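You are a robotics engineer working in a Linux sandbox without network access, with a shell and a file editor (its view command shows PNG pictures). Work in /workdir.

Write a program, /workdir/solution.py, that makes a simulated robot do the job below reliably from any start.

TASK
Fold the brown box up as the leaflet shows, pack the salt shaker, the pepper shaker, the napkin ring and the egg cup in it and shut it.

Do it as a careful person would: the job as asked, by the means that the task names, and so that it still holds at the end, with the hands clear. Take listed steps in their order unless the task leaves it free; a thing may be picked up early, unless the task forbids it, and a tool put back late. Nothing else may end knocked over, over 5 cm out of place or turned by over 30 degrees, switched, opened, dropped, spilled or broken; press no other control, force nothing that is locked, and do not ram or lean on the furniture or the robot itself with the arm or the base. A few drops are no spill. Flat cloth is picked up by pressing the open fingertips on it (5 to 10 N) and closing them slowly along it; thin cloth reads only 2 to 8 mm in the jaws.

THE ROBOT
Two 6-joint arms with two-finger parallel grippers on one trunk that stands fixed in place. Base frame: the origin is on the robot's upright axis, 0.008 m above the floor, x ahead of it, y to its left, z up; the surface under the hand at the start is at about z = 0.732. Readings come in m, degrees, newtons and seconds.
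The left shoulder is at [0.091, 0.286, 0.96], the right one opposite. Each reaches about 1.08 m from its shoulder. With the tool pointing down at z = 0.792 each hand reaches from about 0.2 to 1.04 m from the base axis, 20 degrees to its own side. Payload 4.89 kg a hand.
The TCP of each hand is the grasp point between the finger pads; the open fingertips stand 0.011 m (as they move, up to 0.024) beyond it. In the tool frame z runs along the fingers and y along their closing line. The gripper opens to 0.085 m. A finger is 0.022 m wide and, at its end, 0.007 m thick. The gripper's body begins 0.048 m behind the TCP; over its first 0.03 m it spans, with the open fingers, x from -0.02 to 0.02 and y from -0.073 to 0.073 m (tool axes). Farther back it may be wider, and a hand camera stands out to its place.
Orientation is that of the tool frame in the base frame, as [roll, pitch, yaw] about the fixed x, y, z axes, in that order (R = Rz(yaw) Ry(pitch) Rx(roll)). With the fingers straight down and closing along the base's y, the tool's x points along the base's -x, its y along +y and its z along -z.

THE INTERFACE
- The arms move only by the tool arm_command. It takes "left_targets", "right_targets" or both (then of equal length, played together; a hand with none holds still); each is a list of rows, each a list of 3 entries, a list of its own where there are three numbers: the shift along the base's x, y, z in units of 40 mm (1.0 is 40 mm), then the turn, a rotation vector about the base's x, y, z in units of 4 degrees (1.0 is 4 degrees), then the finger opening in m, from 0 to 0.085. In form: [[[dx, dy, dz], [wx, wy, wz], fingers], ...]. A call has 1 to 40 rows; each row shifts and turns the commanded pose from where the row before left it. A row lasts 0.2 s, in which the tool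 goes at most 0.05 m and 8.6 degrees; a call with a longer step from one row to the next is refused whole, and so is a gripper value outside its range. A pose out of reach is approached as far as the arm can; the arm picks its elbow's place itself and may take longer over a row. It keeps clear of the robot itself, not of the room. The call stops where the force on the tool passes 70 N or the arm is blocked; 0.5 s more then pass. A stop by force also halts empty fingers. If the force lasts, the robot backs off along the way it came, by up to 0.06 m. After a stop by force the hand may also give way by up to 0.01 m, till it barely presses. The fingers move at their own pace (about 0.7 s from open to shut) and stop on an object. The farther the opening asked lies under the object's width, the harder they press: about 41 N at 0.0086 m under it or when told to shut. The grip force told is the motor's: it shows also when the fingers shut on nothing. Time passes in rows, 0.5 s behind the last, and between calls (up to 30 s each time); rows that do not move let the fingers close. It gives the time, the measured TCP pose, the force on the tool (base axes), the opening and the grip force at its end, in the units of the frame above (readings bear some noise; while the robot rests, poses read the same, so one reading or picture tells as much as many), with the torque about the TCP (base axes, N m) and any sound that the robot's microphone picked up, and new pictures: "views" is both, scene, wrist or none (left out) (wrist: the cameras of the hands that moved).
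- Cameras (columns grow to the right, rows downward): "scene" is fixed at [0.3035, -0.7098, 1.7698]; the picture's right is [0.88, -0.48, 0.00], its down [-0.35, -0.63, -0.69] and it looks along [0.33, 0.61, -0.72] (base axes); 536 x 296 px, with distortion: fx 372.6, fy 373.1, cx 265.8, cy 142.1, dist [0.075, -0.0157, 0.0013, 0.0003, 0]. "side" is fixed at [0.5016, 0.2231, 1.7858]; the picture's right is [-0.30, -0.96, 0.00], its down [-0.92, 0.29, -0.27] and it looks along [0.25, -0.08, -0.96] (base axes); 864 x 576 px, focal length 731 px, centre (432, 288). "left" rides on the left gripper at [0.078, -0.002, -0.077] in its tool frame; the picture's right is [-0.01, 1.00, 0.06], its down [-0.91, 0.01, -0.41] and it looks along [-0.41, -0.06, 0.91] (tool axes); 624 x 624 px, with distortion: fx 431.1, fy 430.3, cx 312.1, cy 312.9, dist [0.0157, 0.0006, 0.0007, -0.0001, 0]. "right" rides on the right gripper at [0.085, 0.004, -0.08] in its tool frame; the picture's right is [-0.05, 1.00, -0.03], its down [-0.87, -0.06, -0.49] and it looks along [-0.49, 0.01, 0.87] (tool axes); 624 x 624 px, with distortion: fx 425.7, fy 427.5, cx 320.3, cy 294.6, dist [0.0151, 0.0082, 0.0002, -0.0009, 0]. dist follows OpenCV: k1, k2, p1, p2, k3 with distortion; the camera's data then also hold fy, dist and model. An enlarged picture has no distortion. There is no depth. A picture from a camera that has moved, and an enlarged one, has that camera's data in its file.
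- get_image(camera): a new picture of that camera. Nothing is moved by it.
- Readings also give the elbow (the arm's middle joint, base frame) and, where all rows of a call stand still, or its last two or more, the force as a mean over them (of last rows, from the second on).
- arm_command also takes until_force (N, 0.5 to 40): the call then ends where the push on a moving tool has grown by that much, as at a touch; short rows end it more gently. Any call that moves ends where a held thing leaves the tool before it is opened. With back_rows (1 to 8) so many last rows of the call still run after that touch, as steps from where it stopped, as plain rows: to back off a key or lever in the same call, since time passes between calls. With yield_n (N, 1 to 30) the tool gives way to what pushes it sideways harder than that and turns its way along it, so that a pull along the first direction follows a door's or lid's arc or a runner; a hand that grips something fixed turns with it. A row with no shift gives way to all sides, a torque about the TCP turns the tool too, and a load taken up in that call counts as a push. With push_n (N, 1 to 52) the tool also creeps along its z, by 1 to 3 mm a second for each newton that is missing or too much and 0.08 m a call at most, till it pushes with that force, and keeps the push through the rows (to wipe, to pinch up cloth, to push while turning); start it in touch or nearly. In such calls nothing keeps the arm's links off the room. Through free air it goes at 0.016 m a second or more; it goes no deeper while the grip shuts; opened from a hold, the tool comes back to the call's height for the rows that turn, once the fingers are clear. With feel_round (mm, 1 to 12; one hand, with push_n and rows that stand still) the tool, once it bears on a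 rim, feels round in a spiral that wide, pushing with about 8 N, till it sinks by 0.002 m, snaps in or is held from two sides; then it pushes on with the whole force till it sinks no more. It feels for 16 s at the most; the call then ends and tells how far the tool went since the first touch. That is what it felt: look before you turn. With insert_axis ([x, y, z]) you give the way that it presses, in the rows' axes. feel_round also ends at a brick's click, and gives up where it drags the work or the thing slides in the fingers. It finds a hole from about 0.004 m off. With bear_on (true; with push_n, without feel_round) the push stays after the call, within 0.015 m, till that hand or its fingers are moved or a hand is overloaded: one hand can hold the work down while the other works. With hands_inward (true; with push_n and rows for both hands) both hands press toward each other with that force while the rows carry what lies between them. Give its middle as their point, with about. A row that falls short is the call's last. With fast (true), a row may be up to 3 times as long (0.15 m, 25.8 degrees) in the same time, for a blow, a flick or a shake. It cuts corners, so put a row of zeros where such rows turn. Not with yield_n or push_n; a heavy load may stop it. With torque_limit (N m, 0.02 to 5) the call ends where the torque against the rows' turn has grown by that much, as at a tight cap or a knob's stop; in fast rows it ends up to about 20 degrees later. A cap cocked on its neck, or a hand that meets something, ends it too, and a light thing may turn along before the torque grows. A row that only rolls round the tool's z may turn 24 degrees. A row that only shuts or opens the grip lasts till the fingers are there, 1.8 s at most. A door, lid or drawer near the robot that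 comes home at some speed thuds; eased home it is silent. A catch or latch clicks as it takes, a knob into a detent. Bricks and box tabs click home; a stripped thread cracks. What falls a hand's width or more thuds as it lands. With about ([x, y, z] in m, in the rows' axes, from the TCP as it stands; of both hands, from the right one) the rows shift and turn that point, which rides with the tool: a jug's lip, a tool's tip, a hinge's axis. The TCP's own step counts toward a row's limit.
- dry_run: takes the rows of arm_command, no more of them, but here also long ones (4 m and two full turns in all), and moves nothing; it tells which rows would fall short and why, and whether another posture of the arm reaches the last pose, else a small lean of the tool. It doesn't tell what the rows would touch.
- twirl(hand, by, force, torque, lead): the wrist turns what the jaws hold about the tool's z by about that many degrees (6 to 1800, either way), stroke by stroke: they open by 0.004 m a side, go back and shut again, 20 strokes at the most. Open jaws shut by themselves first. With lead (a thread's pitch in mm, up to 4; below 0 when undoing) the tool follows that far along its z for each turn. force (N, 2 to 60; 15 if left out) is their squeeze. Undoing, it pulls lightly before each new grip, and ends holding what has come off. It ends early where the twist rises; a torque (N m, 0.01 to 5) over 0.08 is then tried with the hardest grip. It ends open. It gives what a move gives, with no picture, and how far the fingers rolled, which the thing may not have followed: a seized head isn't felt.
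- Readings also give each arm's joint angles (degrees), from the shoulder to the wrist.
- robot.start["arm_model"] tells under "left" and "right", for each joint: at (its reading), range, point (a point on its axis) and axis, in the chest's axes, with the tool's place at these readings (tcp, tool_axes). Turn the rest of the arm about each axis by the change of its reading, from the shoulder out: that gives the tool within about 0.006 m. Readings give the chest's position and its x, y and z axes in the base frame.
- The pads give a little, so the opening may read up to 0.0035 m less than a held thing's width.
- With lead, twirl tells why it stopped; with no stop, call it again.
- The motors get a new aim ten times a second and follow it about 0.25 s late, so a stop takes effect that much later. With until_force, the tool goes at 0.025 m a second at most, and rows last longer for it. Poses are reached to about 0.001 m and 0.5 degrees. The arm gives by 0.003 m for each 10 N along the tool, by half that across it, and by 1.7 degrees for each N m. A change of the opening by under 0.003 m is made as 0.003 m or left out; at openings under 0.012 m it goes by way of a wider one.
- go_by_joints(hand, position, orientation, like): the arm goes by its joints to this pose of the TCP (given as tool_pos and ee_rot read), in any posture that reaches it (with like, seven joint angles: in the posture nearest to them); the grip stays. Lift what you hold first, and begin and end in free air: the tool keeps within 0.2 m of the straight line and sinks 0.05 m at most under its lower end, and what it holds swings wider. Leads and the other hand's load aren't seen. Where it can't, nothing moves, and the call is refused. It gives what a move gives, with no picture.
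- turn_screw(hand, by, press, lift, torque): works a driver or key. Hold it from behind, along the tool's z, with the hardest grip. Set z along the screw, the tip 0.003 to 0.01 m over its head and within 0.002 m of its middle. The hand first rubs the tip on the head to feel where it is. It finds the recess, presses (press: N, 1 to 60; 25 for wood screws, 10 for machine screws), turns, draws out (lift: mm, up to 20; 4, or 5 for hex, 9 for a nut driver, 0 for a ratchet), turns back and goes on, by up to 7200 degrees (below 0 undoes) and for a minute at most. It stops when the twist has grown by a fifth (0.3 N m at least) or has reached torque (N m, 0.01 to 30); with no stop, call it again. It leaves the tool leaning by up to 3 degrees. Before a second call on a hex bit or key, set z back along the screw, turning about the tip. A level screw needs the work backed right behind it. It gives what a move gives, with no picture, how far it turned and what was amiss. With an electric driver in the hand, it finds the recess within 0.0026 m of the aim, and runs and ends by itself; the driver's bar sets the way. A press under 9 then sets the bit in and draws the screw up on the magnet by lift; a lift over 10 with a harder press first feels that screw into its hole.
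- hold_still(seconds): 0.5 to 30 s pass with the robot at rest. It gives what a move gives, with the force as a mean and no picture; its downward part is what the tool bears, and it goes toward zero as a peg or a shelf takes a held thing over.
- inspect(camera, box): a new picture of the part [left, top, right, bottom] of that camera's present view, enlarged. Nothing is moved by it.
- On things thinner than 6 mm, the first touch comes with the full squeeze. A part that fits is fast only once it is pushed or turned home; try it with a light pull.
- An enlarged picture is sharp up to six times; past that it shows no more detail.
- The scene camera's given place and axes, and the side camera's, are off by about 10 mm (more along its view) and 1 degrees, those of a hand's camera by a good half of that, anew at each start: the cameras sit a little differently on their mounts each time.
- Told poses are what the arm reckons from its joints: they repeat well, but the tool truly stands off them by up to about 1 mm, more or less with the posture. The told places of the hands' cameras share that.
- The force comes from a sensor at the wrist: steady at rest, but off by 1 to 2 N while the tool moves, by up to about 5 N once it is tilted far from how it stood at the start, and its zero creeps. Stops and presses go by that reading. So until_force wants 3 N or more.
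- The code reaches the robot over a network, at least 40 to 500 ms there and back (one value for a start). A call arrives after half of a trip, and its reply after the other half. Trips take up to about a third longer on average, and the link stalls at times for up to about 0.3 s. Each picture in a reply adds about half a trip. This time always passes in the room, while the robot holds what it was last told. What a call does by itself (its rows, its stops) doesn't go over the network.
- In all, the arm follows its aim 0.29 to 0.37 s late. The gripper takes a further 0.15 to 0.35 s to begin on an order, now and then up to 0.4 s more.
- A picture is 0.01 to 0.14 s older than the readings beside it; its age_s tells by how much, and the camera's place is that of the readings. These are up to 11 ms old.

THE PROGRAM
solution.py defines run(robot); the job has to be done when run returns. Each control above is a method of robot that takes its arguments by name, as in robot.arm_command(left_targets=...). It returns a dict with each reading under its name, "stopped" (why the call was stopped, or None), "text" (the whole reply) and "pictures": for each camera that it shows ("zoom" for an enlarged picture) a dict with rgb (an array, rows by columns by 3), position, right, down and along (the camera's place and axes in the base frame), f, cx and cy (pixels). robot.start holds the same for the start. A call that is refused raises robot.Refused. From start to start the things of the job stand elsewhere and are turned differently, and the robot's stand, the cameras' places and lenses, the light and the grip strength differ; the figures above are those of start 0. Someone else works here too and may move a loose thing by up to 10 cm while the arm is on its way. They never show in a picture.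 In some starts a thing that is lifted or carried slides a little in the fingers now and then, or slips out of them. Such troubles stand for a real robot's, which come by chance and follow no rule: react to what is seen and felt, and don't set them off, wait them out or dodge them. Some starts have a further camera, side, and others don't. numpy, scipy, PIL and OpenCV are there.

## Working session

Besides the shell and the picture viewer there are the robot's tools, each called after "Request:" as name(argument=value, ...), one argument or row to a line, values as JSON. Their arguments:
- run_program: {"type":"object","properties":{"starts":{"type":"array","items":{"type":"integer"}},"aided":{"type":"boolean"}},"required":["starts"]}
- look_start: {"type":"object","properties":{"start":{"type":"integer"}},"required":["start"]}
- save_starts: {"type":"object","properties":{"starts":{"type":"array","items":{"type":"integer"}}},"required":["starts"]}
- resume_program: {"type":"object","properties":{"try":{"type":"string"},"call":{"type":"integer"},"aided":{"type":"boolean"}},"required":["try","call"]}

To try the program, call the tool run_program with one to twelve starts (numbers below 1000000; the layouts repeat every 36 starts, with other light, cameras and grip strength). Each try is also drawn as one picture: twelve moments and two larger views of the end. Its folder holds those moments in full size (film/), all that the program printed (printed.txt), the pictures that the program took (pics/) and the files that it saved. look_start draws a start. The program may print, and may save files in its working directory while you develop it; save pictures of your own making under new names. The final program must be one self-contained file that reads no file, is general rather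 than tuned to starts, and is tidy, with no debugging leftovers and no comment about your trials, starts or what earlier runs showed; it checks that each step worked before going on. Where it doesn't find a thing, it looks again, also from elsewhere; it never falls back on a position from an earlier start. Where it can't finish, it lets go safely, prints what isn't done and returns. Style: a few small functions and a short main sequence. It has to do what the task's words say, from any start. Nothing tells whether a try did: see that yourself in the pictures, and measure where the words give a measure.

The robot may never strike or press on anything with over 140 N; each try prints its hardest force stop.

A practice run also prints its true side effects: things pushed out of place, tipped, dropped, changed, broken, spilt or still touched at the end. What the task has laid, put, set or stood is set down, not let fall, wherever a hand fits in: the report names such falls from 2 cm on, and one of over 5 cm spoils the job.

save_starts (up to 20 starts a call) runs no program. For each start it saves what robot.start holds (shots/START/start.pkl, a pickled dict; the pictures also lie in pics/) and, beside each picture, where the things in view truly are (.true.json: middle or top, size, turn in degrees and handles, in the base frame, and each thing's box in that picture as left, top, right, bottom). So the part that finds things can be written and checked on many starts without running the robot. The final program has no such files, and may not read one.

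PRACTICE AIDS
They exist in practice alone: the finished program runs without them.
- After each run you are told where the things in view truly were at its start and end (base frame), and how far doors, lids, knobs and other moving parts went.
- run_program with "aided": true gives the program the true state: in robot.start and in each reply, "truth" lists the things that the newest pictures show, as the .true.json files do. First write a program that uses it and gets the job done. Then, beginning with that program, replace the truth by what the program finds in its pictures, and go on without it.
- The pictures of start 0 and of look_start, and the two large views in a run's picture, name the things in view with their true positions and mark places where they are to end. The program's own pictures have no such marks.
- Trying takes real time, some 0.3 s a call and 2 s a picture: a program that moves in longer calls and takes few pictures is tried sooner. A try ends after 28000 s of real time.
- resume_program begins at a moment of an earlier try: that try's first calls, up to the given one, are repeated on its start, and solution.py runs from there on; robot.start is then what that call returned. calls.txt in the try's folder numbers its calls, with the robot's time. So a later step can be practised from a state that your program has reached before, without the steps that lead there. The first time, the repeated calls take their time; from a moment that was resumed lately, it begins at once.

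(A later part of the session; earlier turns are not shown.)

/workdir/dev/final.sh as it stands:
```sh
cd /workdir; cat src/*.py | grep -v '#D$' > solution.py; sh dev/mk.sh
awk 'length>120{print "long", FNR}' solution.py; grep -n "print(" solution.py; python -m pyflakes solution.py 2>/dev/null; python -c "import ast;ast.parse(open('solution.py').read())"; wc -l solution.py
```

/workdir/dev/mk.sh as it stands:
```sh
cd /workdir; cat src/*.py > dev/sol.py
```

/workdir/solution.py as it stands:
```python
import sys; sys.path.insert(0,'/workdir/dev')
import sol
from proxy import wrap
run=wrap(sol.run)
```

```bash
cd /workdir && cat src/b_vision.py src/c_place.py
```

```text
# ---------------------------------------------------------------- seeing the table and the box

CELL = 5
GRID = np.stack(np.meshgrid(np.arange(100, 1300, CELL), np.arange(-650, 950, CELL), indexing="ij"), -1).astype(float)


def level(points, z):
    return np.concatenate([points[..., :2], np.full(points.shape[:-1] + (1,), z)], -1)


def lookup(chart, points):
    """Values of a chart over GRID at these places."""
    cells = np.moveaxis((points[..., :2] - GRID[0, 0]) / CELL, -1, 0)
    return ndimage.map_coordinates(chart, cells, order=1, mode="nearest")


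class View:
    """A picture of a hand's camera, its colours taken relative to the table's."""

    def __init__(self, arm, picture):
        self.arm, self.picture, self.pose = arm, picture, arm.measured()
        self.axes = np.array([picture[key] for key in ("right", "down", "along")]).T
        self.place = vec(*picture["position"]) * 1000
        red, green, blue = np.log(cv2.GaussianBlur(np.float32(picture["rgb"]), (0, 0), 1.2) + 4).transpose(2, 0, 1)
        colour = np.dstack([red - green, blue - green, green])
        self.colour = (colour - self.table_colour(colour[::4, ::4].reshape(-1, 3))).transpose(2, 0, 1)
        red, blue, light = self.colour
        self.warmth = np.expm1(red) * np.exp(light)
        self.masks = {"table": (abs(red) < 0.11) & (abs(blue) < 0.13) & (light > -0.7),
                      "card": (red > 0.2) & (red - blue > 0.3) & (blue > -0.42) & (light > -0.75)}

    def thing_mask(self, name, ignored=()):
        """Whole patches of the thing's colour (cream, leaf green, reddish brown, yellow), but for where the
        finger pads and the ignored bodies, given by their corners, show."""
        red, blue, light = self.colour
        redness = red / self.arm.card_red
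        mask = {"salt shaker": (abs(redness - 0.62) < 0.22) & (blue > -0.1) & (light > -0.1),
                "pepper shaker": (red < 0.15) & (red + blue < -0.25),
                "napkin ring": (red > self.arm.card_red + 0.09) & (blue > -red) & (light < 0.2),
                "egg cup": (redness > 0.7) & (blue < -0.1 - red) & (light > -0.9)}[name]
        labels, _ = ndimage.label(cv2.medianBlur(np.uint8(mask), 5))
        mask = np.uint8(~np.isin(labels, np.r_[0, labels[0], labels[-1], labels[:, 0], labels[:, -1]]))
        tip, axes, gap = self.pose
        pad = np.array([(x, gap / 2 + y, z) for x in (-13, 13) for y in (-1, 8) for z in (-40, 2)])
        for corners in (tip + pad @ axes.T, tip + pad * (1, -1, 1) @ axes.T, *ignored):
            cv2.fillConvexPoly(mask, cv2.convexHull(np.int32(self.project(corners))), 0)
        return mask

    def table_colour(self, colours):
        """The green table's colour in this picture."""
        colours = colours[colours[:, 2] > np.median(colours[:, 2]) - 0.5]
        if self.arm.table_colour is None:
            greenness = -colours[:, 0] - colours[:, 1]
            self.arm.table_colour = np.median(colours[greenness > np.percentile(greenness, 90) - 0.1], 0)
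        alike = np.linalg.norm(colours[:, :2] - self.arm.table_colour[:2], axis=1) < 0.1
        return np.median(colours[alike], 0) if alike.sum() > 300 else self.arm.table_colour

    def project(self, points):
        picture, error = self.picture, self.arm.mount_error
        seen = ((points - self.place) @ self.axes + error[:3]) @ turn("xyz", error[3:6]) * (1, 1, 1 + error[6])
        x, y = np.moveaxis(np.clip(seen[..., :2] / np.maximum(seen[..., 2:], 1), -1.2, 1.2), -1, 0)
        k1, k2, p1, p2, k3 = picture.get("dist", np.zeros(5))
        r = x * x + y * y
        gain = 1 + r * (k1 + r * (k2 + r * k3)) + 2 * (p1 * y + p2 * x)
        return np.stack([picture["f"] * (x * gain + p2 * r) + picture["cx"],
                         picture.get("fy", picture["f"]) * (y * gain + p1 * r) + picture["cy"]], -1)

    def sample(self, image, points):
        """The image's values where these points show, and 0 for those outside it."""
        pixels = np.moveaxis(self.project(points)[..., ::-1], -1, 0)
        return ndimage.map_coordinates(np.float32(image), pixels, order=1)

    def cast(self, points, z):
        """Where the lines of sight through these points meet the height z."""
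        return self.place + (points - self.place) * (self.place[2] - z) / (self.place[2] - points[..., 2:])

    def silhouette(self, shape, box, cell):
        """The part of the table that the shape hides, as a square chart centred on the box."""
        half = round(380 / cell)
        chart = np.zeros((2 * half + 1, 2 * half + 1), np.uint8)
        for panel in shape:
            corners = (self.cast(box.out(panel), box.origin[2]) - box.origin)[:, 1::-1] / cell + half
            cv2.fillPoly(chart, [np.int32(corners * 16)], 1, shift=4)
        return chart


def chart_of(views, kind, z):
    """In how many views each cell of GRID shows this kind of surface."""
    return sum(view.sample(view.masks[kind], level(GRID, z)) for view in views)


def find_table(views, z):
    """The frame of the table's near corner at the wall, with x along the wall."""
    top = ndimage.binary_opening(chart_of(views, "table", z) > 0.5, np.ones((3, 3)))
    labels, _ = ndimage.label(top)
    cells = GRID[top & (np.bincount(labels.ravel())[labels] > 1000)]
    if not len(cells):
        raise Failed("the table is not to be seen")
    outline = cv2.convexHull(np.float32(cells))[:, 0]
    rim = np.concatenate([np.linspace(a, b, int(np.linalg.norm(b - a) / CELL))
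                          for a, b in zip(outline, np.roll(outline, 1, 0))])

    def corner(yaw):
        x, y, _ = Frame(yaw=yaw).into(level(rim, z)).T
        support = np.exp((x.min() - x) / 8).sum() + np.exp((y - y.max()) / 8).sum()
        return support, Frame(z=z, yaw=yaw).child(x.min(), y.max())
    return max(map(corner, np.arange(-30, 30, 0.5)), key=lambda found: found[0])[1]


def search_box(views, shape, near, yaws, table):
    """The pose in which the shape covers the most card and the least bare table."""
    z = near.origin[2]
    x, y, _ = np.moveaxis(table.into(level(GRID, z)), -1, 0)
    votes = np.clip(chart_of(views, "card", z) - chart_of(views, "table", z), -1, 1) * (x > 0) * (y < 0)

    def best_place(yaw):
        outline = views[0].silhouette(shape, Frame(*near.origin, yaw), CELL)
        score = cv2.filter2D(np.float32(votes), -1, np.float32(outline), borderType=cv2.BORDER_CONSTANT)
        return score.max(), Frame(*GRID.reshape(-1, 2)[score.argmax()], z, yaw)
    return max(map(best_place, yaws), key=lambda found: found[0])[1]


def match_edges(view, shape, box, reach):
    """Points of the shape's outline, the card's edges found near them and their normals in the picture."""
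    z = box.origin[2]
    sides = [np.linspace(a, b, int(np.linalg.norm(b - a) / 5) + 2)[1:]
             for panel in shape for a, b in zip(panel, np.roll(panel, 1, 0))]
    points = box.out(np.concatenate([side[:-1] for side in sides]))
    feet = view.cast(points, z)
    along = view.cast(box.out(np.concatenate([side[1:] for side in sides])), z) - feet
    along /= np.linalg.norm(along, axis=1, keepdims=True) + 1e-9
    normals = np.cross(along, (0, 0, 1))
    outline = view.silhouette(shape, box, 1).astype(int)
    behind, ahead = (ndimage.map_coordinates(outline, (feet + d * normals - box.origin)[:, :2].T + 380, order=0)
                     for d in (-3, 3))
    normals *= (behind - ahead)[:, None]
    rays = feet[:, None] + normals[:, None] * np.arange(-reach - 5, reach + 5.1, 0.5)[:, None]
    card, table = (view.sample(view.masks[kind], rays) > 0.5 for kind in ("card", "table"))
    valid = card[:, :-20] & table[:, 20:]
    fall = -ndimage.gaussian_filter1d(view.sample(view.warmth, rays), 1.5, order=1)
    kept = np.flatnonzero(valid.any(1))
    window = kept[:, None], (fall[:, 10:-10] * valid)[kept].argmax(1)[:, None] + np.arange(5, 16)
    weights = np.maximum(fall[window], 1e-6)[..., None] ** 2
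    found = (rays[window] * weights).sum(1) / weights.sum(1)
    pixels = view.project(found)
    across = (view.project(found + along[kept]) - pixels)[:, ::-1] * (1, -1)
    return points[kept], pixels, across / np.linalg.norm(across, axis=1, keepdims=True)


def fit_box(views, shape, box, height_doubt=0.01, mount_doubt=0.001):
    """Lays the shape's outline on the card's edges; with doubts, also finds the table's height and the
    cameras' true mounts. Returns the box and how many points of its outline were matched."""
    arms = list(dict.fromkeys(view.arm for view in views))
    start = np.concatenate([box.origin, [box.yaw]] + [arm.mount_error for arm in arms])
    doubt = vec(50, 50, height_doubt, 20, *np.tile(vec(4, 4, 10, 0.6, 0.6, 0.6, 0.015) * mount_doubt, len(arms)))

    def adopt(change):
        values = start + change * doubt
        for arm, error in zip(arms, values[4:].reshape(-1, 7)):
            arm.mount_error = error
        return Frame(*values[:4])

    def misses(change):
        trial = adopt(change)
        off = np.concatenate([((view.project(trial.out(box.into(points))) - pixels) * normals).sum(1)
                              for view, (points, pixels, normals) in zip(views, matches)])
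        return np.concatenate([change, off / (1 + (4 * off / reach) ** 2) ** 0.25])
    change = np.zeros(len(start))
    for reach in (16, 8, 3):
        matches = [match_edges(view, shape, box, reach) for view in views]
        result = least_squares(misses, change, max_nfev=15)
        change = result.x
        box = adopt(change)
    return box, int((abs(result.fun[len(start):]) < 1.35).sum())


# ---------------------------------------------------------------- seeing the things

THINGS = {"salt shaker": 26, "pepper shaker": 23, "napkin ring": 20, "egg cup": 33}  # heights of their seen middles


def blobs(view, mask, z):
    """A chart of how well each cell shows a small patch of the mask."""
    own = view.sample(mask, level(GRID, z))
    labels, _ = ndimage.label(own > 0.3)
    own *= np.bincount(labels.ravel())[labels] * CELL ** 2 < 5000
    own = (own + ndimage.grey_closing(own, 7)) / 2
    return ndimage.gaussian_filter(own, 2.5) - ndimage.gaussian_filter(own, 7)


def blob_middle(view, mask, middle):
    """The middle of the patch of the mask that lies about this place."""
    offsets = level(np.moveaxis(np.mgrid[-32:33, -32:33], 0, -1), 0)
    for _ in range(3):
        own = ndimage.binary_opening(view.sample(mask, middle + offsets) > 0.5, np.ones((3, 3)))
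        own &= np.linalg.norm(offsets, axis=-1) < 32
        if own.sum() > 50:
            hull = cv2.moments(cv2.convexHull(np.float32(offsets[own, :2])))
            middle = middle + vec(hull["m10"], hull["m01"], 0) / hull["m00"]
    return middle


def find_thing(views, name, table_z, likely, walls=()):
    """The thing's foot, given a chart of how likely each place is, or None if these views do not show it."""
    z = table_z + THINGS[name]
    brown = name == "napkin ring"  # shaded card walls and the gleam inside the egg cup have its colour
    masks = {view: view.thing_mask(name, walls if brown else ()) for view in views}
    scores = {view: np.maximum(blobs(view, masks[view], z), 0) for view in views}
    if brown:
        for view in views:
            scores[view] *= blobs(view, view.thing_mask("egg cup"), z) < 0.15
    cell = np.unravel_index((np.linalg.norm([*scores.values()], 3, axis=0) * likely).argmax(), likely.shape)
    found = [blob_middle(view, masks[view], vec(*GRID[cell], z)) for view in views if scores[view][cell] > 0.2]
    return level(np.median(found, 0), table_z) if found else None


# ---------------------------------------------------------------- the work place

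REACH, FULL_REACH = 795, 812  # from the shoulder to the forearm's end, with the elbow bent and nearly straight
TRUNK = 165  # how far the trunk stands out at the table's height
SHUTTING_YAW = -3  # with the box turned so, the left wrist passes the right elbow as the lid comes up
ROUGH_TABLE_HEIGHT = 740  # where the search for it by camera and touch begins


def survey(rig, ahead=0):
    """Both cameras' views of the whole table."""
    views = []
    for x, y, camera in ((420, 190, 180), (480, 190, 265), (720, 130, 220), (600, 170, 90)):
        rig.move({arm: [Pose(vec(x + ahead, y * arm.side, 1120), hand(camera * arm.side), 85)] * 3 for arm in rig.arms})
        views += [arm.look() for arm in rig.arms]
    return views


class Scene:
    """Where the table, the box and the things are, and how much room there is about them."""

    def __init__(self, rig):
        self.views = [arm.look() for arm in rig.arms] + survey(rig)
        try:
            self.read(ROUGH_TABLE_HEIGHT, 10)
        except Failed:
            self.views += survey(rig, 60)
            self.read(ROUGH_TABLE_HEIGHT, 10)

    def read(self, z, doubt):
        """Finds everything in the survey's views, given the table's height and how doubtful that is."""
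        table = find_table(self.views, z)
        box = search_box(self.views, BLANK, table, range(-180, 180, 4), table)
        self.box, matched = fit_box(self.views, BLANK, box, height_doubt=doubt, mount_doubt=1)
        if matched < 200:
            raise Failed("the flat box is not to be seen")
        z = self.box.origin[2]
        self.table = find_table(self.views, z)
        floor = self.box.out(level(np.mgrid[-290:190:10, -80:81:10].reshape(2, -1).T, CARD))
        for arm in {view.arm for view in self.views}:
            reds = np.concatenate([view.sample(view.colour[0], floor) for view in self.views if view.arm is arm])
            arm.card_red = np.median(reds[reds > 0.2])
        x, y, _ = np.moveaxis(self.box.into(level(GRID, z)), -1, 0)
        under_box = (abs(x + 74) < 280) & (abs(y) < np.interp(x, (-305, -285, 148, 150), (95, 152, 152, 98)))
        before_table = self.table.into(level(GRID, z))[..., 0] < 20
        free = ((chart_of(self.views, "table", z) > 0.5) | under_box | before_table) & (GRID[..., 0] > TRUNK)
        fixed = ndimage.binary_opening(~free, np.ones((12, 12)))
        fixed = ndimage.binary_dilation(fixed, iterations=4, mask=~free)
        self.room = CELL * (ndimage.distance_transform_edt(~fixed) - ndimage.distance_transform_edt(fixed))
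        self.likely = {name: 1.0 * (self.room > -10) * ~before_table for name in THINGS}
        self.things = {name: find_thing(self.views, name, z, self.likely[name] * ~under_box) for name in THINGS}

    def clearance(self):
        """A chart of the distance to whatever stands on the table."""
        feet = [foot for foot in self.things.values() if foot is not None]
        return np.min([self.room] + [np.linalg.norm(GRID - foot[:2], axis=-1) - 23 for foot in feet], 0)

    def reaches(self, arm, tips, axes, reach=REACH):
        """Whether the arm gets its fingertips to these places with its wrist clear of the wall."""
        wrist, stretch = arm.wrist(np.array(tips), axes)
        return stretch.max() < reach and self.table.into(wrist)[..., 1].max() < -70

    def locate(self, views, shape, rest=()):
        """Finds the box anew; returns how far it is from where it was thought to be."""
        old = self.box
        guess = search_box(views, [*shape, *rest], old, old.yaw + np.arange(-44, 45, 4), self.table)
        self.box, matched = max((fit_box(views, shape, box) for box in (old, guess)), key=lambda fit: fit[1])
        if matched < 30:
            self.box = old
            raise Failed("the box is lost from sight")
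        return np.linalg.norm(self.box.origin - old.origin) + 2 * abs(self.box.yaw - old.yaw)


# ---------------------------------------------------------------- laying the blank out

MIDDLE = -74  # of the blank, along its x
WORK_ZONE = vec((-347, 85), (-200, 235), (60, 235), (200, 165), (265, 110),
                (265, -110), (200, -165), (60, -235), (-200, -235), (-347, -85))


def border(corners):
    return np.concatenate([np.linspace(a, b, int(np.linalg.norm(b - a) / 20) + 1, endpoint=False)
                           for a, b in zip(corners, np.roll(corners, 1, 0))])


def plan_drag(scene):
    """Poses that take the blank, clear of everything, to where it lies lid first with room for both hands."""
    clearance, table = scene.clearance(), scene.table
    here = scene.box.child(MIDDLE, 0)
    steps = [np.arange(min(0, (low - now) // size), max(0, (high - now) // size) + 1)
             for now, low, high, size in ((here.origin[0], 400, 850, 10), (here.origin[1], -250, 300, 10),
                                          (here.yaw, min(here.yaw, 0) - 15, max(here.yaw, 0) + 15, 3))]
    middles = here.origin + level(10 * np.stack(np.meshgrid(*steps[:2], indexing="ij"), -1), 0)
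    toll, to_go = [], []
    for yaw in here.yaw + 3 * steps[2]:
        blank = Frame(yaw=yaw).child(-MIDDLE, 0)
        gap, zone = (lookup(clearance, middles[:, :, None] + blank.out(level(border(outline), 0))).min(-1)
                     for outline in (BLANK[0], WORK_ZONE))
        floor = middles + blank.origin
        depth, side, _ = np.moveaxis(table.into(floor), -1, 0)
        toll.append(1 + (np.maximum(30 - gap, 0) / 6) ** 2 + np.maximum(75 - table.into(middles)[..., 0], 0))
        to_go.append(np.linalg.norm(floor[..., :2] - (560, 0), axis=-1) + 30 * abs(yaw - table.yaw / 2)
                     + 10 * (np.maximum(-zone, 0) + np.maximum(175 - depth, 0) + np.maximum(side + 490, 0)))
    toll, goal = np.dstack(toll), np.dstack(to_go)
    to_go = np.where(goal == goal.min(), 0, 1e9)
    for _ in range(150):
        to_go = np.minimum(to_go, toll + ndimage.grey_erosion(
            to_go, structure=-np.linalg.norm(np.mgrid[-1:2, -1:2, -1:2], axis=0), mode="nearest"))
    moves = np.mgrid[-1:2, -1:2, -1:2].reshape(3, -1).T
    path = [np.array([-int(axis[0]) for axis in steps])]
    while to_go[tuple(path[-1])] > 0 and len(path) < 150:
        around = np.clip(path[-1] + moves, 0, np.array(to_go.shape) - 1)
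        path.append(around[(to_go[tuple(around.T)] + np.linalg.norm(moves, axis=1)).argmin()])
    path = (np.array(path) - path[0]) * vec(10, 10, 3)
    path[1:-1] = (path[:-2] + path[1:-1] + path[2:]) / 3
    return [Frame(*here.origin + (x, y, 0), here.yaw + yaw).child(-MIDDLE, 0) for x, y, yaw in path]


def drag_spots(rig, scene, path):
    """Two spots of the blank, as far apart as may be, that the hands can press on all along the path."""
    clearance = scene.clearance()
    spots = [(x, y * side, CARD) for side in (1, -1)
             for x, y in ((172, 60), (110, 116), (0, 118), (-110, 116), (-235, 108), (-270, 55), (-322, 50), (0, 50))]
    tracks = [np.array([frame.out(spot) for frame in path]) for spot in spots]
    tracks = [track for track in tracks
              if scene.table.into(track)[:, 0].min() > 35 and lookup(clearance, track).min() > 45
              and lookup(scene.room, track).min() > 70]
    lefts, rights = ([track for track in tracks if scene.reaches(arm, [track, track + (0, 0, 90)], hand(180))]
                     for arm in rig.arms)
    pairs = [(left, right) for left in lefts for right in rights if (left - right)[:, 1].min() > 150]
    return max(pairs, key=lambda pair: np.linalg.norm(pair[0][0] - pair[1][0]), default=None)


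def touch(arm, pose, doubt=12):
    """Lowers the hand to the pose till it touches; returns the fingertips' height."""
    arm.go(raised(pose, doubt), step=25)
    if not arm.go(raised(pose, -doubt), step=2, until_force=4):
        raise Failed("there is nothing under the hand")
    return arm.measured().tip[2]


def lift(arm, z):
    arm.shift((0, 0, z - arm.aim.tip[2]), step=25)
    arm.resync()


def look_down(rig, scene, height, camera):
    """Both cameras' views of the box from above it."""
    x, y, z = scene.box.child(MIDDLE / 2, 0).origin
    back, aside = unit(camera) * (0.45 * height - 50)
    rig.move({arm: [Pose(vec(np.clip(x + back, 400, 680), min(y, 60) + arm.side * max(aside, 130), z + height),
                         hand(camera * arm.side), 85)] * 3 for arm in rig.arms})
    for arm in rig.arms:
        arm.resync()
    return [arm.look() for arm in rig.arms]


def find_box(rig, scene, shape=TRAY, rest=BEHIND_TRAY, height=260, camera=90):
    """Finds the box from above, if need be after a search of the whole table. Returns the views."""
    views = look_down(rig, scene, height, camera)
    try:
        scene.locate(views, shape, rest)
    except Failed:
        scene.locate(survey(rig), shape, rest)
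        views = look_down(rig, scene, height, camera)
        scene.locate(views, shape, rest)
    print("tray", scene.box.origin, scene.box.yaw)  #D
    return views


def drag(rig, scene, path):
    """Presses both hands' fingertips on the blank and slides it along the first part of the path."""
    for count in (14, 10, 6, 3):
        tracks = drag_spots(rig, scene, path[:count])
        if tracks:
            break
    else:
        raise Failed("the blank lies where the hands cannot slide it")
    yaws = vec(*(frame.yaw for frame in path[:count]))
    poses = {arm: [Pose(tip, hand(180 + yaw - yaws.mean()), 0) for tip, yaw in zip(track, yaws)]
             for arm, track in zip(rig.arms, tracks)}
    rig.move({arm: [raised(poses[arm][0], 90)] for arm in rig.arms})
    for arm in rig.arms:
        depth = touch(arm, poses[arm][0]) - poses[arm][0].tip[2]
        poses[arm] = [raised(pose, depth - 3.5) for pose in poses[arm]]
    rig.move(poses, step=8)
    rig.move({arm: [raised(arm.aim, 90)] for arm in rig.arms}, step=25)


def feel_height(rig, scene, doubt):
    """The table's height, by touching the blank."""
    spots = [scene.box.out((x, y, CARD)) for x, y in ((0, 0), (0, 70), (0, -70), (-200, 0))]
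    for spot in spots:
        for arm in rig.arms:
            if scene.reaches(arm, [spot, spot + (0, 0, 150)], hand(180)):
                above = Pose(spot + (0, 0, 150), hand(180), 0)
                aside = Pose(vec(500, min(spot[1] - 300 * arm.side, 220), above.tip[2] + 100), hand(180), 0)
                rig.move({arm: [above], rig.other(arm): [aside]})
                z = touch(arm, raised(above, -150), doubt) - CARD
                lift(arm, above.tip[2])
                return z
    raise Failed("the blank is out of reach")


def lay_out(rig, scene):
    """Slides the blank till its lid points at the robot, and measures the cameras' mounts on it."""
    scene.read(feel_height(rig, scene, 38), 0.01)
    for _ in range(14):
        find_box(rig, scene, BLANK, (), 330, 180)
        path = plan_drag(scene)
        print("at", scene.box.origin, scene.box.yaw, len(path), path[:14][-1].origin, path[:14][-1].yaw)  #D
        if len(path) > 2:
            drag(rig, scene, path)
            continue
        scene.box.origin[2] = scene.table.origin[2] = feel_height(rig, scene, 12)
        views = [view for height, camera in ((150, 180), (150, 90), (350, 90), (350, 180))
                 for view in look_down(rig, scene, height, camera)]
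        if scene.locate(views[-2:], BLANK) < 10:
            scene.box, _ = fit_box(views, BLANK, scene.box, mount_doubt=1)
            print("cal", scene.box.origin, scene.box.yaw, *[a.mount_error * ([1] * 6 + [100]) for a in rig.arms])  #D
            return
    raise Failed("the blank does not slide into place")
```

```bash
cd /workdir && cat src/d_fold.py
```

```text
# ---------------------------------------------------------------- folding

class Crease:
    """An arm at work on a panel: places are how far out from the crease, and how high."""

    def __init__(self, arm, frame, length, camera=90):
        self.arm, self.frame, self.length, self.camera = arm, frame, length, camera * arm.side

    def pose(self, out, z, lean, gap):
        """Puts the inner edge of the outer fingertip at this place, with the wrist leant outward."""
        cos, sin = unit(lean)
        return self.frame.pose((out - cos * gap / 2, 0, z + sin * gap / 2), hand(self.camera, lean), gap)

    def felt(self, lean):
        tip, _, gap = self.arm.measured()
        return self.frame.into(tip)[::2] + unit(-lean) * gap / 2


def park(arm, box, x=0, camera=180):
    """Takes the hand up and to its own side of the box."""
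    lift(arm, max(box.origin[2] + 110, arm.aim.tip[2]))
    arm.go(box.pose((x, 200 * arm.side, 130), box.axes.T @ arm.aim.axes, arm.aim.gap),
           box.pose((x, 200 * arm.side, 130), hand(camera * arm.side), arm.aim.gap))


def hold(arm, box, x):
    """Presses the card on the table, on the arm's own side, till the hand is next moved."""
    pose = box.pose((x, 45 * arm.side, 8), hand(90 * arm.side, 25, 90 * arm.side), 0)
    arm.go(pose._replace(tip=box.out((x, 130 * arm.side, 120))), raised(pose, 100))
    touch(arm, pose, 8)
    arm.go(arm.aim, arm.aim, push_n=38, bear_on=True, insert_axis=[-0.24, 0, -0.97])


def prise(crease, top, back=15):
    """Feels for the flat panel's edge, lifts it by that edge and lets it spring back.
    Returns whether the panel came along; the crease's place is corrected by what was felt."""
    arm, length = crease.arm, crease.length

    def at(out, z):
        return crease.pose(out, z, 8, 45)

    def load():
        return (arm.force() - free) @ crease.frame.axes
    arm.go(at(length + 13, 90))
    arm.go(at(length + 13, 5), step=25)
    free = arm.force()
    for z in (-1.5, -3, -4.5, -6):
        arm.go(at(length + 13, z), step=3)
        if load()[2] > 2:
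            break
    z = crease.felt(8)[1]
    arm.go(at(length + 12, z - 1))
    for overlap in np.arange(-3, 18, 2.5):
        arm.go(at(length - overlap, z - 1), step=3)
        if load()[0] > 6:
            break
    else:
        arm.go(at(length + 13, 8), step=10)
        return False
    print("edge", crease.felt(8)[0] - length, z)  #D
    crease.frame = crease.frame.child(crease.felt(8)[0] - length, 0)
    arm.go(*[at(*(length - 6) * unit(angle) + (0, z - 0.5 * (angle == 0))) for angle in np.linspace(0, top, 12)])
    lifted = np.linalg.norm(load()) > 3
    arm.go(*[at(*(length + 5) * unit(angle)) for angle in np.linspace(top, back, 4)], step=10)
    return lifted


def swing(crease, top, seconds):
    """Gets under the prised panel, bends it over and holds it till the crease has set."""
    arm, length = crease.arm, crease.length

    def at(angle):
        under = np.interp(angle, (14, 35, 65), (0.242 * length - 3, 0.242 * length - 2, 14))
        lean = np.interp(angle, (120, 170), (25, 8))
        edge = vec(0, CARD / 2) + length * unit(angle) + CARD / 2 * unit(angle - 90)
        return crease.pose(*edge - under * unit(max(90 - lean, angle)), lean, 35)
    arm.go(crease.pose(length + 5, 4, 25, 35), step=10)
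    arm.go(*map(at, np.linspace(14, top, 18)), step=8)
    arm.rig.wait(seconds)
    loaded = arm.force()
    arm.go(*map(at, np.linspace(top, 0.55 * top, 5)), step=15)
    arm.shift(crease.frame.axes @ (8, 0, 50))
    arm.rig.wait(0.5)
    print("swing", np.linalg.norm(loaded - arm.force()))  #D
    return np.linalg.norm(loaded - arm.force()) > 1.5


def fold_panel(name, crease, prised, top, seconds):
    """Folds a flat panel; it is bent well past where it is to stay, since card springs back."""
    for _ in range(4):
        prise(crease, prised)
        if swing(crease, top, seconds):
            return
    raise Failed(f"the {name} does not fold")


def fold_side(arm, box):
    fold_panel("side", Crease(arm, box.child(0, FLOOR_Y * arm.side, 90 * arm.side), WALL + 0.2), 40, 157, 12)


def fold_wing(arm, box):
    fold_panel("wing", Crease(arm, box.child(-240, WING_Y * arm.side, 90 * arm.side), WING), 46, 165, 10)


def fold_ear(arm, box, end):
    """Sweeps an ear of the standing side inward with the shut fingers; end is 1 in front, -1 at the back."""
    mirror = vec(end, arm.side)

    def at(angle):
        normal = unit(90 - angle)
        finger = CARD / 2 + max(abs(normal) @ (11, 6), abs(normal) @ (7.5, 13))
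        place = (vec(EAR_X, 93) + 42 * unit(-angle) + finger * normal) * mirror
        lean = np.interp(angle, (40, 120), (10, 0))
        return box.pose((*place, np.interp(angle, (0, 100), (14, 24))), hand(180, lean, 90 * arm.side), 0)
    unfolded = box.out([(*(vec(EAR_X, 95) + 45 * unit(angle)) * mirror, 40) for angle in range(0, 30, 2)])
    for _ in range(3):
        arm.go(raised(at(-40), 70))
        arm.go(at(-40), step=25)
        arm.go(*map(at, np.linspace(-30, 147, 16)), step=12)
        arm.rig.wait(8)
        arm.go(*map(at, np.linspace(147, 80, 5)), step=15)
        lift(arm, box.origin[2] + 90)
        view = arm.look()
        print("ear", view.sample(view.masks["card"], unfolded).mean(), view.sample(view.masks["table"], unfolded).mean())  #D
        if view.sample(view.masks["card"], unfolded).mean() < 0.3:
            return
    raise Failed("an ear does not fold in")


def roll_pose(crease, wall, bend, gap):
    """The back of the inner finger against the inner wall, which is so far bent from the front wall."""
    lean, slope = 10, wall + bend
    across, up, along, normal = unit(-lean), unit(90 - lean), unit(slope), unit(slope - 90)
    edge = vec(0, CARD / 2) + WALL * unit(wall) + WALL_TOP * unit(wall + bend / 2) + CARD / 2 * normal + 50 * along
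    under = np.interp(slope, (24, 55, 110, 140), (17, 30, 30, 16))
    if slope < 90 - lean:
        return crease.pose(*edge + (gap + 13) * across - under * up, lean, gap)
    corners = [-gap * across, -(gap + 6) * across, 6 * up - (gap + 13) * across]
    nearest = min(corner @ normal for corner in corners)
    return crease.pose(*edge - (under + corners[1] @ along) * along - nearest * normal, lean, gap)


def pinch_walls(crease):
    """Folds the inner wall down between the jaws; where its tabs catch on the floor, draws them up over it.
    Returns whether both walls are in the jaws."""
    arm = crease.arm
    for z, gap in ((40, 40), (36, 40), (32, 40), (29, 40), (26, 37), (22, 34), (21, 28), (20, 22), (20, 16), (20, 13)):
        arm.go(crease.pose(2, z, 0, gap), step=3)
    arm.set_gap(0)
    astride = arm.aim
    for rise in [*range(4, 25, 4), 0] * 3:
        tip, _, gap = arm.measured()
        if gap < 11.5 or tip[2] > arm.aim.tip[2] + 8:
            break
        arm.go(astride._replace(tip=astride.tip + crease.frame.axes @ (rise / 3, 0, rise)), step=2)
    arm.go(astride, step=3)
    return arm.measured().gap > 7


def roll_front_wall(arm, box):
    """Stands the front wall up and rolls the inner wall over; ends with the jaws astride both.
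    Returns the box's frame, corrected by what was felt."""
    inner = Crease(arm, box.child(143, 15 * arm.side), 53.5)
    for _ in range(4):
        prise(inner, 70, back=24)
        box = inner.frame.child(-143, -15 * arm.side)
        crease = Crease(arm, box.child(FLOOR_X, 15 * arm.side), WALL)
        start = roll_pose(crease, 0, 24, 0)
        outside = start._replace(tip=start.tip + box.axes @ (8, 0, 0))
        arm.go(raised(arm.aim, 30), raised(outside, 35))
        arm.go(outside, step=20)
        arm.go(*[roll_pose(crease, *stage) for stage in (
            (0, 24, 0), (1, 33, 0), (4, 40, 0), (8, 46, 0), (12, 53, 0), (15, 62, 0), (20, 68, 0), (28, 68, 0),
            (36, 67, 0), (44, 65, 0), (52, 63, 8), (60, 61, 16), (68, 59, 24), (76, 57, 32), (86, 52, 40))], step=8)
        arm.go(*[roll_pose(crease, 86, bend, 40) for bend in np.linspace(55, 100, 8)], step=10)
        if pinch_walls(crease):
            return box
        let_go(arm, 40)
    raise Failed("the front wall does not roll over")


def lock_tabs(arm, box):
    """Presses the top of the wall that the other hand pinches, till its tabs are heard to click into the floor."""
    rig, pincher, axes = arm.rig, arm.rig.other(arm), hand(90 * arm.side, 20, 90 * arm.side)
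    astride = pincher.aim._replace(gap=13)
    lift(arm, box.origin[2] + 80)
    arm.go(box.pose((-20, 70 * arm.side, 85), axes, 0), box.pose((81, 65 * arm.side, 85), axes, 0))
    for pinch in (7.5, 4, 8.5, 0):
        pincher.set_gap(pinch)
        arm.go(box.pose((81, 62 * arm.side, 64), axes, 0), step=10)
        print("pinch", pincher.measured().gap)  #D
        with suppress(Failed):
            for _ in range(10):
                rig.move({arm: [raised(arm.aim, -3)], pincher: [raised(pincher.aim, -1.2)]}, step=1.5)
                if arm.force()[2] > (30 if rig.clicked else 43):
                    break
        lift(arm, box.origin[2] + 100)
        if rig.clicked:
            return
        pincher.set_gap(13)
        pincher.go(astride, step=3)
    raise Failed("the tabs do not click into their slots")


def side_grip(arm, box, x, lean):
    """Takes hold of the side wall."""
    pose = box.pose((x, 92 * arm.side, 30), hand(180, lean), 30)
    arm.go(pose._replace(tip=pose.tip - 90 * pose.axes[:, 2]))
    arm.go(pose, step=20)
    if arm.set_gap(0) < 0.8:
        raise Failed("the side wall is not between the fingers")
    return arm.aim


def let_go(arm, gap=30):
    arm.set_gap(gap)
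    arm.shift(-70 * arm.aim.axes[:, 2])


def about_back_crease(box, pose, angle):
    """The pose turned about the back wall's crease; positive angles raise the lid's end."""
    axis = box.out((-FLOOR_X, 0, CARD / 2))
    spin = box.axes @ turn("y", angle) @ box.axes.T
    return Pose(axis + spin @ (pose.tip - axis), spin @ pose.axes, pose.gap)


def fold_back_wall(arm, box, way):
    """Slides the box ahead by way and, while the other hand holds the lid down, stands the tray on its
    back wall for a while. Returns the box's new frame."""
    grip = side_grip(arm, box, -35, 35)
    park(arm.rig.other(arm), box, way - 220, 90)

    def at(angle, share):
        pose = about_back_crease(box, grip, -angle)
        return pose._replace(tip=pose.tip + box.axes @ (way * share, 0, 0))
    arm.go(*[at(angle, 0.6 + angle / 50) for angle in range(0, 21, 5)], step=12)
    hold(arm.rig.other(arm), box, way - 220)
    arm.go(*[at(angle, 1) for angle in range(25, 91, 5)], step=12)
    arm.rig.wait(8)
    if arm.measured().gap < 0.8:
        raise Failed("the tray slipped out of the fingers")
    arm.go(*[at(angle, 1) for angle in np.linspace(90, 25, 12)])
    let_go(arm)
    return box.child(way, 0)


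def change_hands(arm, box, x, camera=180):
    """The arm takes over holding the card down, and the other one makes ready."""
    park(arm, box, x, 90)
    hold(arm, box, x)
    park(arm.rig.other(arm), box, x, camera)


def slide_tray(rig, scene, goal):
    arm = rig.left
    park(rig.right, scene.box, 0, 90)
    side_grip(arm, scene.box, 0, 0)
    arm.go(goal.pose((0, 92, 30), hand(180), 0), step=12)
    let_go(arm)
    scene.box = goal


def fold_tray(rig, scene):
    """The leaflet's first steps: sides up, front ears in, front wall up, inner wall rolled in and locked."""
    left, right, box = rig.left, rig.right, scene.box
    rig.move({left: [box.pose((0, 200, 130), hand(180), 0)], right: [box.pose((0, -200, 130), hand(-90), 0)]})
    hold(right, box, 0)
    fold_side(left, box)
    change_hands(left, box, 0)
    fold_side(right, box)
    fold_ear(right, box, 1)
    change_hands(right, box, -45)
    fold_ear(left, box, 1)
    park(left, box, 120, 90)
    box = roll_front_wall(left, box)
    lock_tabs(right, box)
    park(right, box, 0, 90)
    let_go(left, 40)


def fold_lid(rig, scene):
    """The leaflet's next steps: back ears in, back wall up, the lid's wings and flap in."""
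    left, right, home = rig.left, rig.right, scene.box
    find_box(rig, scene)
    box = scene.box
    park(right, box)
    hold(left, box, 30)
    fold_ear(right, box, -1)
    change_hands(right, box, 30)
    fold_ear(left, box, -1)
    scene.box = box = fold_back_wall(left, box, 390 - scene.table.into(box.origin)[0])
    park(left, box, -220)
    fold_wing(left, box)
    change_hands(left, box, -220)
    fold_wing(right, box)
    park(right, box, -300, 90)
    fold_panel("flap", Crease(right, box.child(-302.6, -45, 180), FLAP, camera=-90), 46, 106, 5)
    park(right, box, -100, 90)
    left.go(*[about_back_crease(box, left.aim, angle) for angle in range(3, 55, 3)])
    lift(left, box.origin[2] + 220)
    find_box(rig, scene)
    slide_tray(rig, scene, Frame(*home.origin, SHUTTING_YAW))
```

```bash
cd /workdir && cat src/e_pack.py; sh dev/final.sh; ls runs | tail -22
```

```text
# ---------------------------------------------------------------- packing

SLOTS = [(-8 + x * spread, y * spread, CARD) for spread in (1, 1.3) for y in (-35, 35) for x in (30, -30)]
BESIDE_TRAY = [(x, y, 0) for x in (-40, 40, 120, 200) for y in (180, 250)]
GRIP_HEIGHT = {"salt shaker": 14, "pepper shaker": 14, "napkin ring": 10, "egg cup": 20}
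OPEN, SHUT = 62, 20  # jaw openings about a thing
CARRY, LAST_LOOK = 80, 42  # heights of the hand above a grasp
Grasp = namedtuple("Grasp", "name foot camera lean")


def grasp_pose(grasp, gap, above=0):
    """Fingers about a thing, with the wrist leant away from the camera's side."""
    axes = hand(grasp.camera, grasp.lean, grasp.camera + 180)
    return Pose(grasp.foot + (0, 0, GRIP_HEIGHT[grasp.name] + 10 + above) + 10 * axes[:, 2], axes, gap)


def approach_pose(grasp, above):
    """The open hand drawn back along its fingers, where its camera has the thing in view."""
    tip, axes, gap = grasp_pose(grasp, OPEN, above - LAST_LOOK)
    return Pose(tip + LAST_LOOK * axes[:, 2] / axes[2, 2], axes, gap)


def hand_points(pose):
    """Points on the outside of the fingers, the gripper's body and its camera."""
    finger = ((0, 11, 0), (0, 11, 6), (6, 11, 13), (20, 11, 0), (20, 11, 13), (36, 11, 0), (36, 11, 14),
              (42, 14, 26), (47, 14, 32), (55, 16, 0), (60, 18, 36), (80, 20, 40))
    points = [(x * wide, y * (pose.gap / 2 + out), -back)
              for back, wide, out in finger for x in (-1, 0, 1) for y in (-1, 1)]
    points += [(x, y, -back) for x in (100, -58) for y in (-25, 25) for back in range(105, 146, 10)]
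    return pose.tip + np.array(points) @ pose.axes.T


def depth_in_tray(box, points):
    """How far these points are inside the tray's walls."""
    x, y, _ = box.into(points).T
    return np.min([78 - x, x + 81, 89 - abs(y)], 0)


def other_feet(scene, name):
    return [foot for other, foot in scene.things.items() if other != name and foot is not None]


def can_take(arm, scene, grasp, heights, reach=FULL_REACH):
    """Whether the arm gets to these heights above the grasp, and its last joint turns that far."""
    pose = grasp_pose(grasp, OPEN)
    x, y, _ = arm.wrist(pose.tip, pose.axes)[0] - arm.shoulder
    return (abs(grasp.camera - 180 - np.degrees(np.arctan2(y, x))) < 166
            and scene.reaches(arm, [pose.tip + (0, 0, height) for height in heights], pose.axes, reach))


def hand_room(arm, scene, grasp, gap):
    """The least gap between the hand in this grasp and all else, less a toll for a stretched arm."""
    points = hand_points(grasp_pose(grasp, gap))
    x, y, z = scene.box.into(points).T
    depth = depth_in_tray(scene.box, points)
    gaps = [np.maximum(depth if depth_in_tray(scene.box, grasp.foot) > 0 else -depth - 10, z - 57),
            np.max([x + 90, abs(y) - 92, z + 0.75 * (x + 80)], 0), lookup(scene.room, points)]
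    gaps += [np.hypot(np.linalg.norm((points - foot)[:, :2], axis=1), 2 * np.maximum(z - 44, 0)) - 23
             for foot in other_feet(scene, grasp.name)]
    return min(np.min(gaps), 15) - 5 * (not can_take(arm, scene, grasp, (0, CARRY), REACH))


def plan_pick(arm, scene, name):
    """The most upright grasp within reach that leaves the hand room."""
    def merit(grasp):
        return hand_room(arm, scene, grasp, OPEN) - 0.25 * grasp.lean - 0.01 * abs(grasp.camera - 180)
    grasps = [Grasp(name, scene.things[name], camera, lean) for camera in range(0, 346, 5) for lean in range(0, 56, 5)]
    grasps = [grasp for grasp in grasps if can_take(arm, scene, grasp, (0, CARRY))]
    if not grasps:
        raise Failed(f"the {name} is out of reach")
    print("pick", *max(grasps, key=merit), max(map(merit, grasps)))  #D
    return max(grasps, key=merit)


def way_between(held, goal):
    return [held._replace(foot=foot, camera=camera)
            for foot, camera in zip(np.linspace(held.foot, goal.foot, 7), np.linspace(held.camera, goal.camera, 7))]


def plan_put(arm, scene, held, gap):
    """The free place in the tray that leaves the opening fingers the most room; if the thing is held too
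    aslant for any, a place beside the tray from which it can be taken anew."""
    def merit(goal):
        free = min([np.linalg.norm(goal.foot - foot) - 46 for foot in other_feet(scene, held.name)], default=99)
        room = hand_room(arm, scene, goal, gap)
        room = min(room, 3 * free, 6) if depth_in_tray(scene.box, goal.foot) > 0 else min(room, free / 4) - 18
        return room - 0.005 * abs(goal.camera - held.camera)
    goals = [held._replace(foot=scene.box.out(place), camera=camera)
             for place in SLOTS + BESIDE_TRAY for camera in range(0, 331, 10)]
    for goal in sorted(goals, key=merit, reverse=True):
        if all(can_take(arm, scene, grasp, (0, CARRY)) for grasp in way_between(held, goal)[1:]):
            print("put", scene.box.into(goal.foot), goal[2:], merit(goal))  #D
            return goal
    raise Failed(f"the {held.name} cannot be brought to the box")


def look_for(scene, name, views, near=None):
    """The thing's foot on the table or in the tray, or None."""
    x, y, _ = np.moveaxis(scene.box.into(level(GRID, 0)), -1, 0)
    likely = scene.likely[name] * ((x > -EAR_X) | (abs(y) > FLOOR_Y + 15))
    if near is not None:
        likely *= np.interp(np.linalg.norm(GRID - near[:2], axis=-1), (20, 125, 135), (1, 0.5, 0))
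    walls = [scene.box.out([*wall, *np.clip(wall, (-78, -86, 0), (75, 86, 55))]) for wall in TRAY[1:]]
    foot = find_thing(views, name, scene.table.origin[2], likely, walls)
    if foot is not None and depth_in_tray(scene.box, foot) > 0:
        foot[2] += CARD
    return foot


def pick(arm, scene, name):
    """Comes down on the thing, seeing on the way that it is still there; returns the grasp, or None."""
    grasp = plan_pick(arm, scene, name)
    halfway = Pose((arm.aim.tip + approach_pose(grasp, CARRY).tip) / 2,
                   hand(grasp.camera / 2 + 90, grasp.lean / 2, grasp.camera + 180), OPEN)
    arm.go(halfway)
    for above in (CARRY, LAST_LOOK):
        arm.go(*[approach_pose(grasp, above)] * 3)
        foot = scene.things[name] = look_for(scene, name, [arm.look()], grasp.foot)
        print("seen", foot)  #D
        if foot is None or np.linalg.norm(foot - grasp.foot) > 15:
            break
        grasp = grasp._replace(foot=foot)
    else:
        if not arm.go(grasp_pose(grasp, OPEN), step=5, until_force=4) and SHUT + 4 < arm.set_gap(SHUT) < OPEN - 6:
            return grasp
        scene.things[name] = None
    scene.likely[name][np.linalg.norm(GRID - grasp.foot[:2], axis=-1) < 40] *= 0.7
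    arm.set_gap(OPEN)
    arm.go(approach_pose(grasp, CARRY), halfway)
    return None


def put(arm, scene, held):
    """Carries the held thing over, sets it down and lets go; returns whether it stayed in the hand till then."""
    gap = arm.measured().gap + 9

    def holding():
        return arm.measured().gap > SHUT + 4
    for _ in range(3):
        goal = plan_put(arm, scene, held, gap)
        arm.go(*[grasp_pose(grasp, SHUT, CARRY) for grasp in way_between(held, goal)], step=20)
        held, tray_moved = goal, False
        with suppress(Failed):
            tray_moved = scene.locate([each.look() for each in arm.rig.arms], TRAY, BEHIND_TRAY) > 5
        if not (holding() and tray_moved):
            break
    if holding():
        arm.go(grasp_pose(goal, SHUT, -6), step=4, until_force=4)
        print("down", arm.measured().tip - grasp_pose(goal, SHUT).tip)  #D
    arrived = holding()
    scene.things[held.name] = goal.foot if arrived else None
    arm.set_gap(gap)
    lift(arm, scene.box.origin[2] + 110)
    arm.go(raised(arm.aim, 50)._replace(axes=hand(goal.camera / 2 + 90)))
    return arrived


def stowed(scene, name, tries):
    """Whether the thing is in the tray and, unless that was tried for often, clear of where the wings go."""
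    foot = scene.things[name]
    return foot is not None and depth_in_tray(scene.box, foot) > (27 if tries < 5 else 0)


def pack(rig, scene):
    """Packs the things in their order; one that was moved or has slipped is looked for and taken anew."""
    arm, packed, tries = rig.left, [], Counter()
    while True:
        views = find_box(rig, scene)
        for name in packed:
            foot = look_for(scene, name, views, scene.things[name])
            if foot is not None:
                scene.things[name] = foot
        packed = [name for name in packed if stowed(scene, name, tries[name])]
        print("packed", [scene.box.into(scene.things[name])[:2] for name in packed])  #D
        if len(packed) == len(THINGS):
            return
        name = next(name for name in THINGS if name not in packed)
        tries[name] += 1
        if tries[name] > 9:
            raise Failed(f"the {name} could not be packed")
        if scene.things[name] is None:
            views += survey(rig, 40 * (tries[name] % 3 - 1))
            for other in THINGS.keys() - packed:
                scene.things[other] = look_for(scene, other, views)
        ready = scene.box.pose((0, 150, 180), hand(180), OPEN)
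        rig.move({arm: [ready], rig.right: [scene.box.pose((0, -330, 330), hand(-90), 85)]})
        held = scene.things[name] is not None and pick(arm, scene, name)
        if held and put(arm, scene, held) or tries[name] >= 5:
            packed.append(name)
        arm.go(ready)


# ---------------------------------------------------------------- shutting

def sweep_pose(back, angle):
    """Shut fingertips behind the lid, when it stands at this angle from lying open."""
    wall = np.interp(angle, (0, 45, 110), (0, 45, 90))
    along = np.interp(angle, (30, 65, 100, 150), (150, 145, 125, 48))
    place = vec(0, CARD / 2) + WALL * unit(wall) + along * unit(angle) + 4.6 * unit(angle - 90)
    return back.pose(*place, np.interp(angle, (60, 120), (22, 32)), 0)


def tuck_pose(front, rise, bend):
    """One fingertip on the lid, which rises by so much, and the other on its flap, which is so far bent."""
    corner = vec(-FLOOR_X, CARD / 2 + WALL) + LID * unit(rise)
    place = corner + 27 * unit(rise - bend) + CARD / 2 * unit(rise - bend + 90)
    depth = (corner - place) @ unit(rise + 90) + CARD / 2
    return front.pose(*place, np.degrees(np.arcsin(depth / 70)) - rise, 70)


def bring_lid_over(rig, box):
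    """The left hand sweeps the lid up and over; the right one first backs the box, then takes the lid on."""
    left, right = rig.arms
    back, front = Crease(left, box.child(-FLOOR_X, 0, 180), LID, camera=-90), Crease(right, box, FLAP)
    start = back.pose(242, 38, 12, 0)
    rig.move({left: [raised(start, 180)], right: [front.pose(115, 110, 15, 0)]})
    right.go(front.pose(108, 36, 15, 0), front.pose(100, 34, 15, 0), step=20)
    left.go(start)
    left.go(back.pose(205, 38, 22, 0), *[sweep_pose(back, angle) for angle in np.linspace(20, 132, 22)], step=20)
    right.go(front.pose(135, 70, 10, 0), front.pose(140, 170, 5, 0))
    left.go(*[sweep_pose(back, angle) for angle in np.linspace(135, 152, 6)])
    right.go(*[front.pose(98, 150, 0, 70)] * 2)
    right.go(front.pose(98, 115, 0, 70), step=8)
    left.shift(box.axes @ (-25, 0, 30))


def tuck_lid_in(rig, box):
    """The left hand backs the box; the right one tucks the flap in behind the front wall and presses the lid home."""
    left, right = rig.arms
    front = Crease(right, box, FLAP)
    left.go(box.pose((-135, 0, 110), hand(180, 20, 180), 85))
    left.go(*[box.pose((x, 0, 36), hand(180, 20, 180), 85) for x in (-112, -98.5)], step=15)
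    right.go(*[tuck_pose(front, *angles) for angles in
               ((28, 55), (28, 70), (26, 88), (23, 102), (21, 110), (17, 110), (14, 108), (11, 104))], step=4)
    right.go(front.pose(80, 68, 3, 70), front.pose(81, 66, -5, 70), front.pose(81, 63.5, -7, 70), step=3)
    rig.wait(10)
    right.shift((0, 0, 20), step=5)
    left.shift(box.axes @ (-20, 0, 0))
    rig.move({arm: [raised(arm.aim, 100)] for arm in rig.arms})


def stands_out(view, box):
    """How much card, in square mm, shows beside the outline of the shut box."""
    away = 2 * ndimage.distance_transform_edt(view.silhouette(TRAY, box, 2) == 0)
    beside = box.origin + level(2 * np.argwhere((away > 10) & (away < 35)) - 380, 0)
    return 4 * view.sample(view.masks["card"], beside).sum()


def shut(rig, scene):
    for _ in range(3):
        bring_lid_over(rig, scene.box)
        tuck_lid_in(rig, scene.box)
        views = find_box(rig, scene, rest=())
        print("out", [stands_out(view, scene.box) for view in views])  #D
        if max(stands_out(view, scene.box) for view in views) < 100:
            return
    raise Failed("the lid does not stay shut")


1208:        print(f"Stopped: {trouble}. Not done: {', '.join(title for _, title in STEPS[done:])}.")
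1210 solution.py
044_start177
044_start178
045_start1001
045_start10118
045_start11131
045_start12144
045_start2014
045_start3027
045_start4040
045_start5053
045_start6066
045_start7079
045_start8092
045_start9105
046_start11131
046_start12144
046_start184
046_start189
046_start190
046_start193
046_start210
046_start211
```

```bash
cd /workdir && cp solution.py dev/solution_047.py && cat dev/pk.sh && for n in 189 11131 12144; do echo == $n; sh dev/pk.sh 046_start$n | cut -c1-170 | tail -32; done; ls runs/046_start189; grep -n "^at\|^cal\|^tray" runs/046_start189/printed.txt | cut -c1-200 | head -20
```

```text
# usage: pk.sh folder : short log of the packing and shutting
awk '/^packed/{p=1} p' /workdir/runs/$1/log.txt | grep -E "^(pick|put|down|out|Stopped)|seen None|heard|stopped|reach|keeps|(pick|look).* (salt|pepper|napkin|egg)=" | sed -E 's/^([0-9]+) [0-9]+s [a-z_<>]+\./\1 /; s/-0([, ])/0\1/g; s/ F0,0,0//; s/; the commanded.*//; s/(\.[0-9])[0-9]+/\1/g; s/np.float32//g; s/  +/ /g' | cut -c1-150
== 189
pick salt shaker [474.8 338.2 746.4] 180 0 15.0
put [ 22. -35. 3.2] (220, 0) 5.8
down [ 0.3 1. -0.7]
pick pepper shaker [706.6 447. 746.4] 110 25 8.0
put [-38. 35. 3.2] (130, 25) 5.9
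down [ 0.6 -1.1 -0.8]
pick napkin ring [592. 301.4 746.4] 180 0 15.0
338 set_gap l 593,304,757.7 w39 F0,-1,0 napkin=591,304,763,35,0 
put [22. 35. 3.2] (130, 0) 5.1
339 put l 562,62,839.6 w20 F0,0,-1 napkin=702,209,767,-122,90 stopped in row 21 (left hand): the held thing left the tool
== 11131
pick salt shaker [598.8 158.6 739.2] 180 0 15.0
304 pick l 598,159,833.5 w62 F1,0,-1 salt=556,200,758,73,0 
pick salt shaker [556. 199.3 739. ] 180 0 15.0
319 set_gap l 555,201,753.8 w39 salt=556,201,760,72,0 
put [ 22. -35. 3.2] (220, 0) 5.8
down [-0.2 1.1 -0.8]
pick pepper shaker [784.2 119.5 739.2] 180 0 15.0
put [22. 35. 3.2] (220, 0) 5.8
down [0.9 0.1 1.6]
pick napkin ring [737. 333.2 739.2] 130 45 0.6
put [-47. -45.5 3.2] (200, 45) -0.5
down [1. 0.2 0.7]
pick egg cup [781.2 285.4 739.2] 90 15 10.3
put [-38. 35. 3.2] (130, 15) 5.8
down [0.5 0.2 0.3]
out [(0.0), (0.0)]
== 12144
pick salt shaker [887.7 392.7 731.4] 330 40 -5.1
308 set_gap l 893,395,749.2 w40 F1,0,-3 salt=884,400,754,173,0 
put [ 22. -35. 3.2] (310, 40) 5.9
down [-0.5 0.8 -0.5]
pick pepper shaker [479.6 482. 731.4] 180 0 15.0
put [22. 35. 3.2] (220, 0) 5.8
down [-0.8 -1.3 -0.1]
pick napkin ring [746.4 477.6 731.4] 180 0 15.0
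343 pick l 751,481,782.8 w62 napkin=798,489,747,13,0 
pick napkin ring [798.3 488.2 731.2] 175 5 13.7
358 set_gap l 801,489,742.6 w42 F-1,0,0 napkin=798,489,749,13,0 
put [-38. -35. 3.2] (210, 5) 4.1
down [-0.1 0.2 -0.1]
pick egg cup [655.5 504. 731.4] 110 5 13.0
put [-38. 35. 3.2] (130, 5) 5.9
down [-1.1 0.7 0.2]
out [(0.0), (0.0)]
calls.txt
film
film.png
log.txt
pics
printed.txt
replies.pkl
solution.py
```

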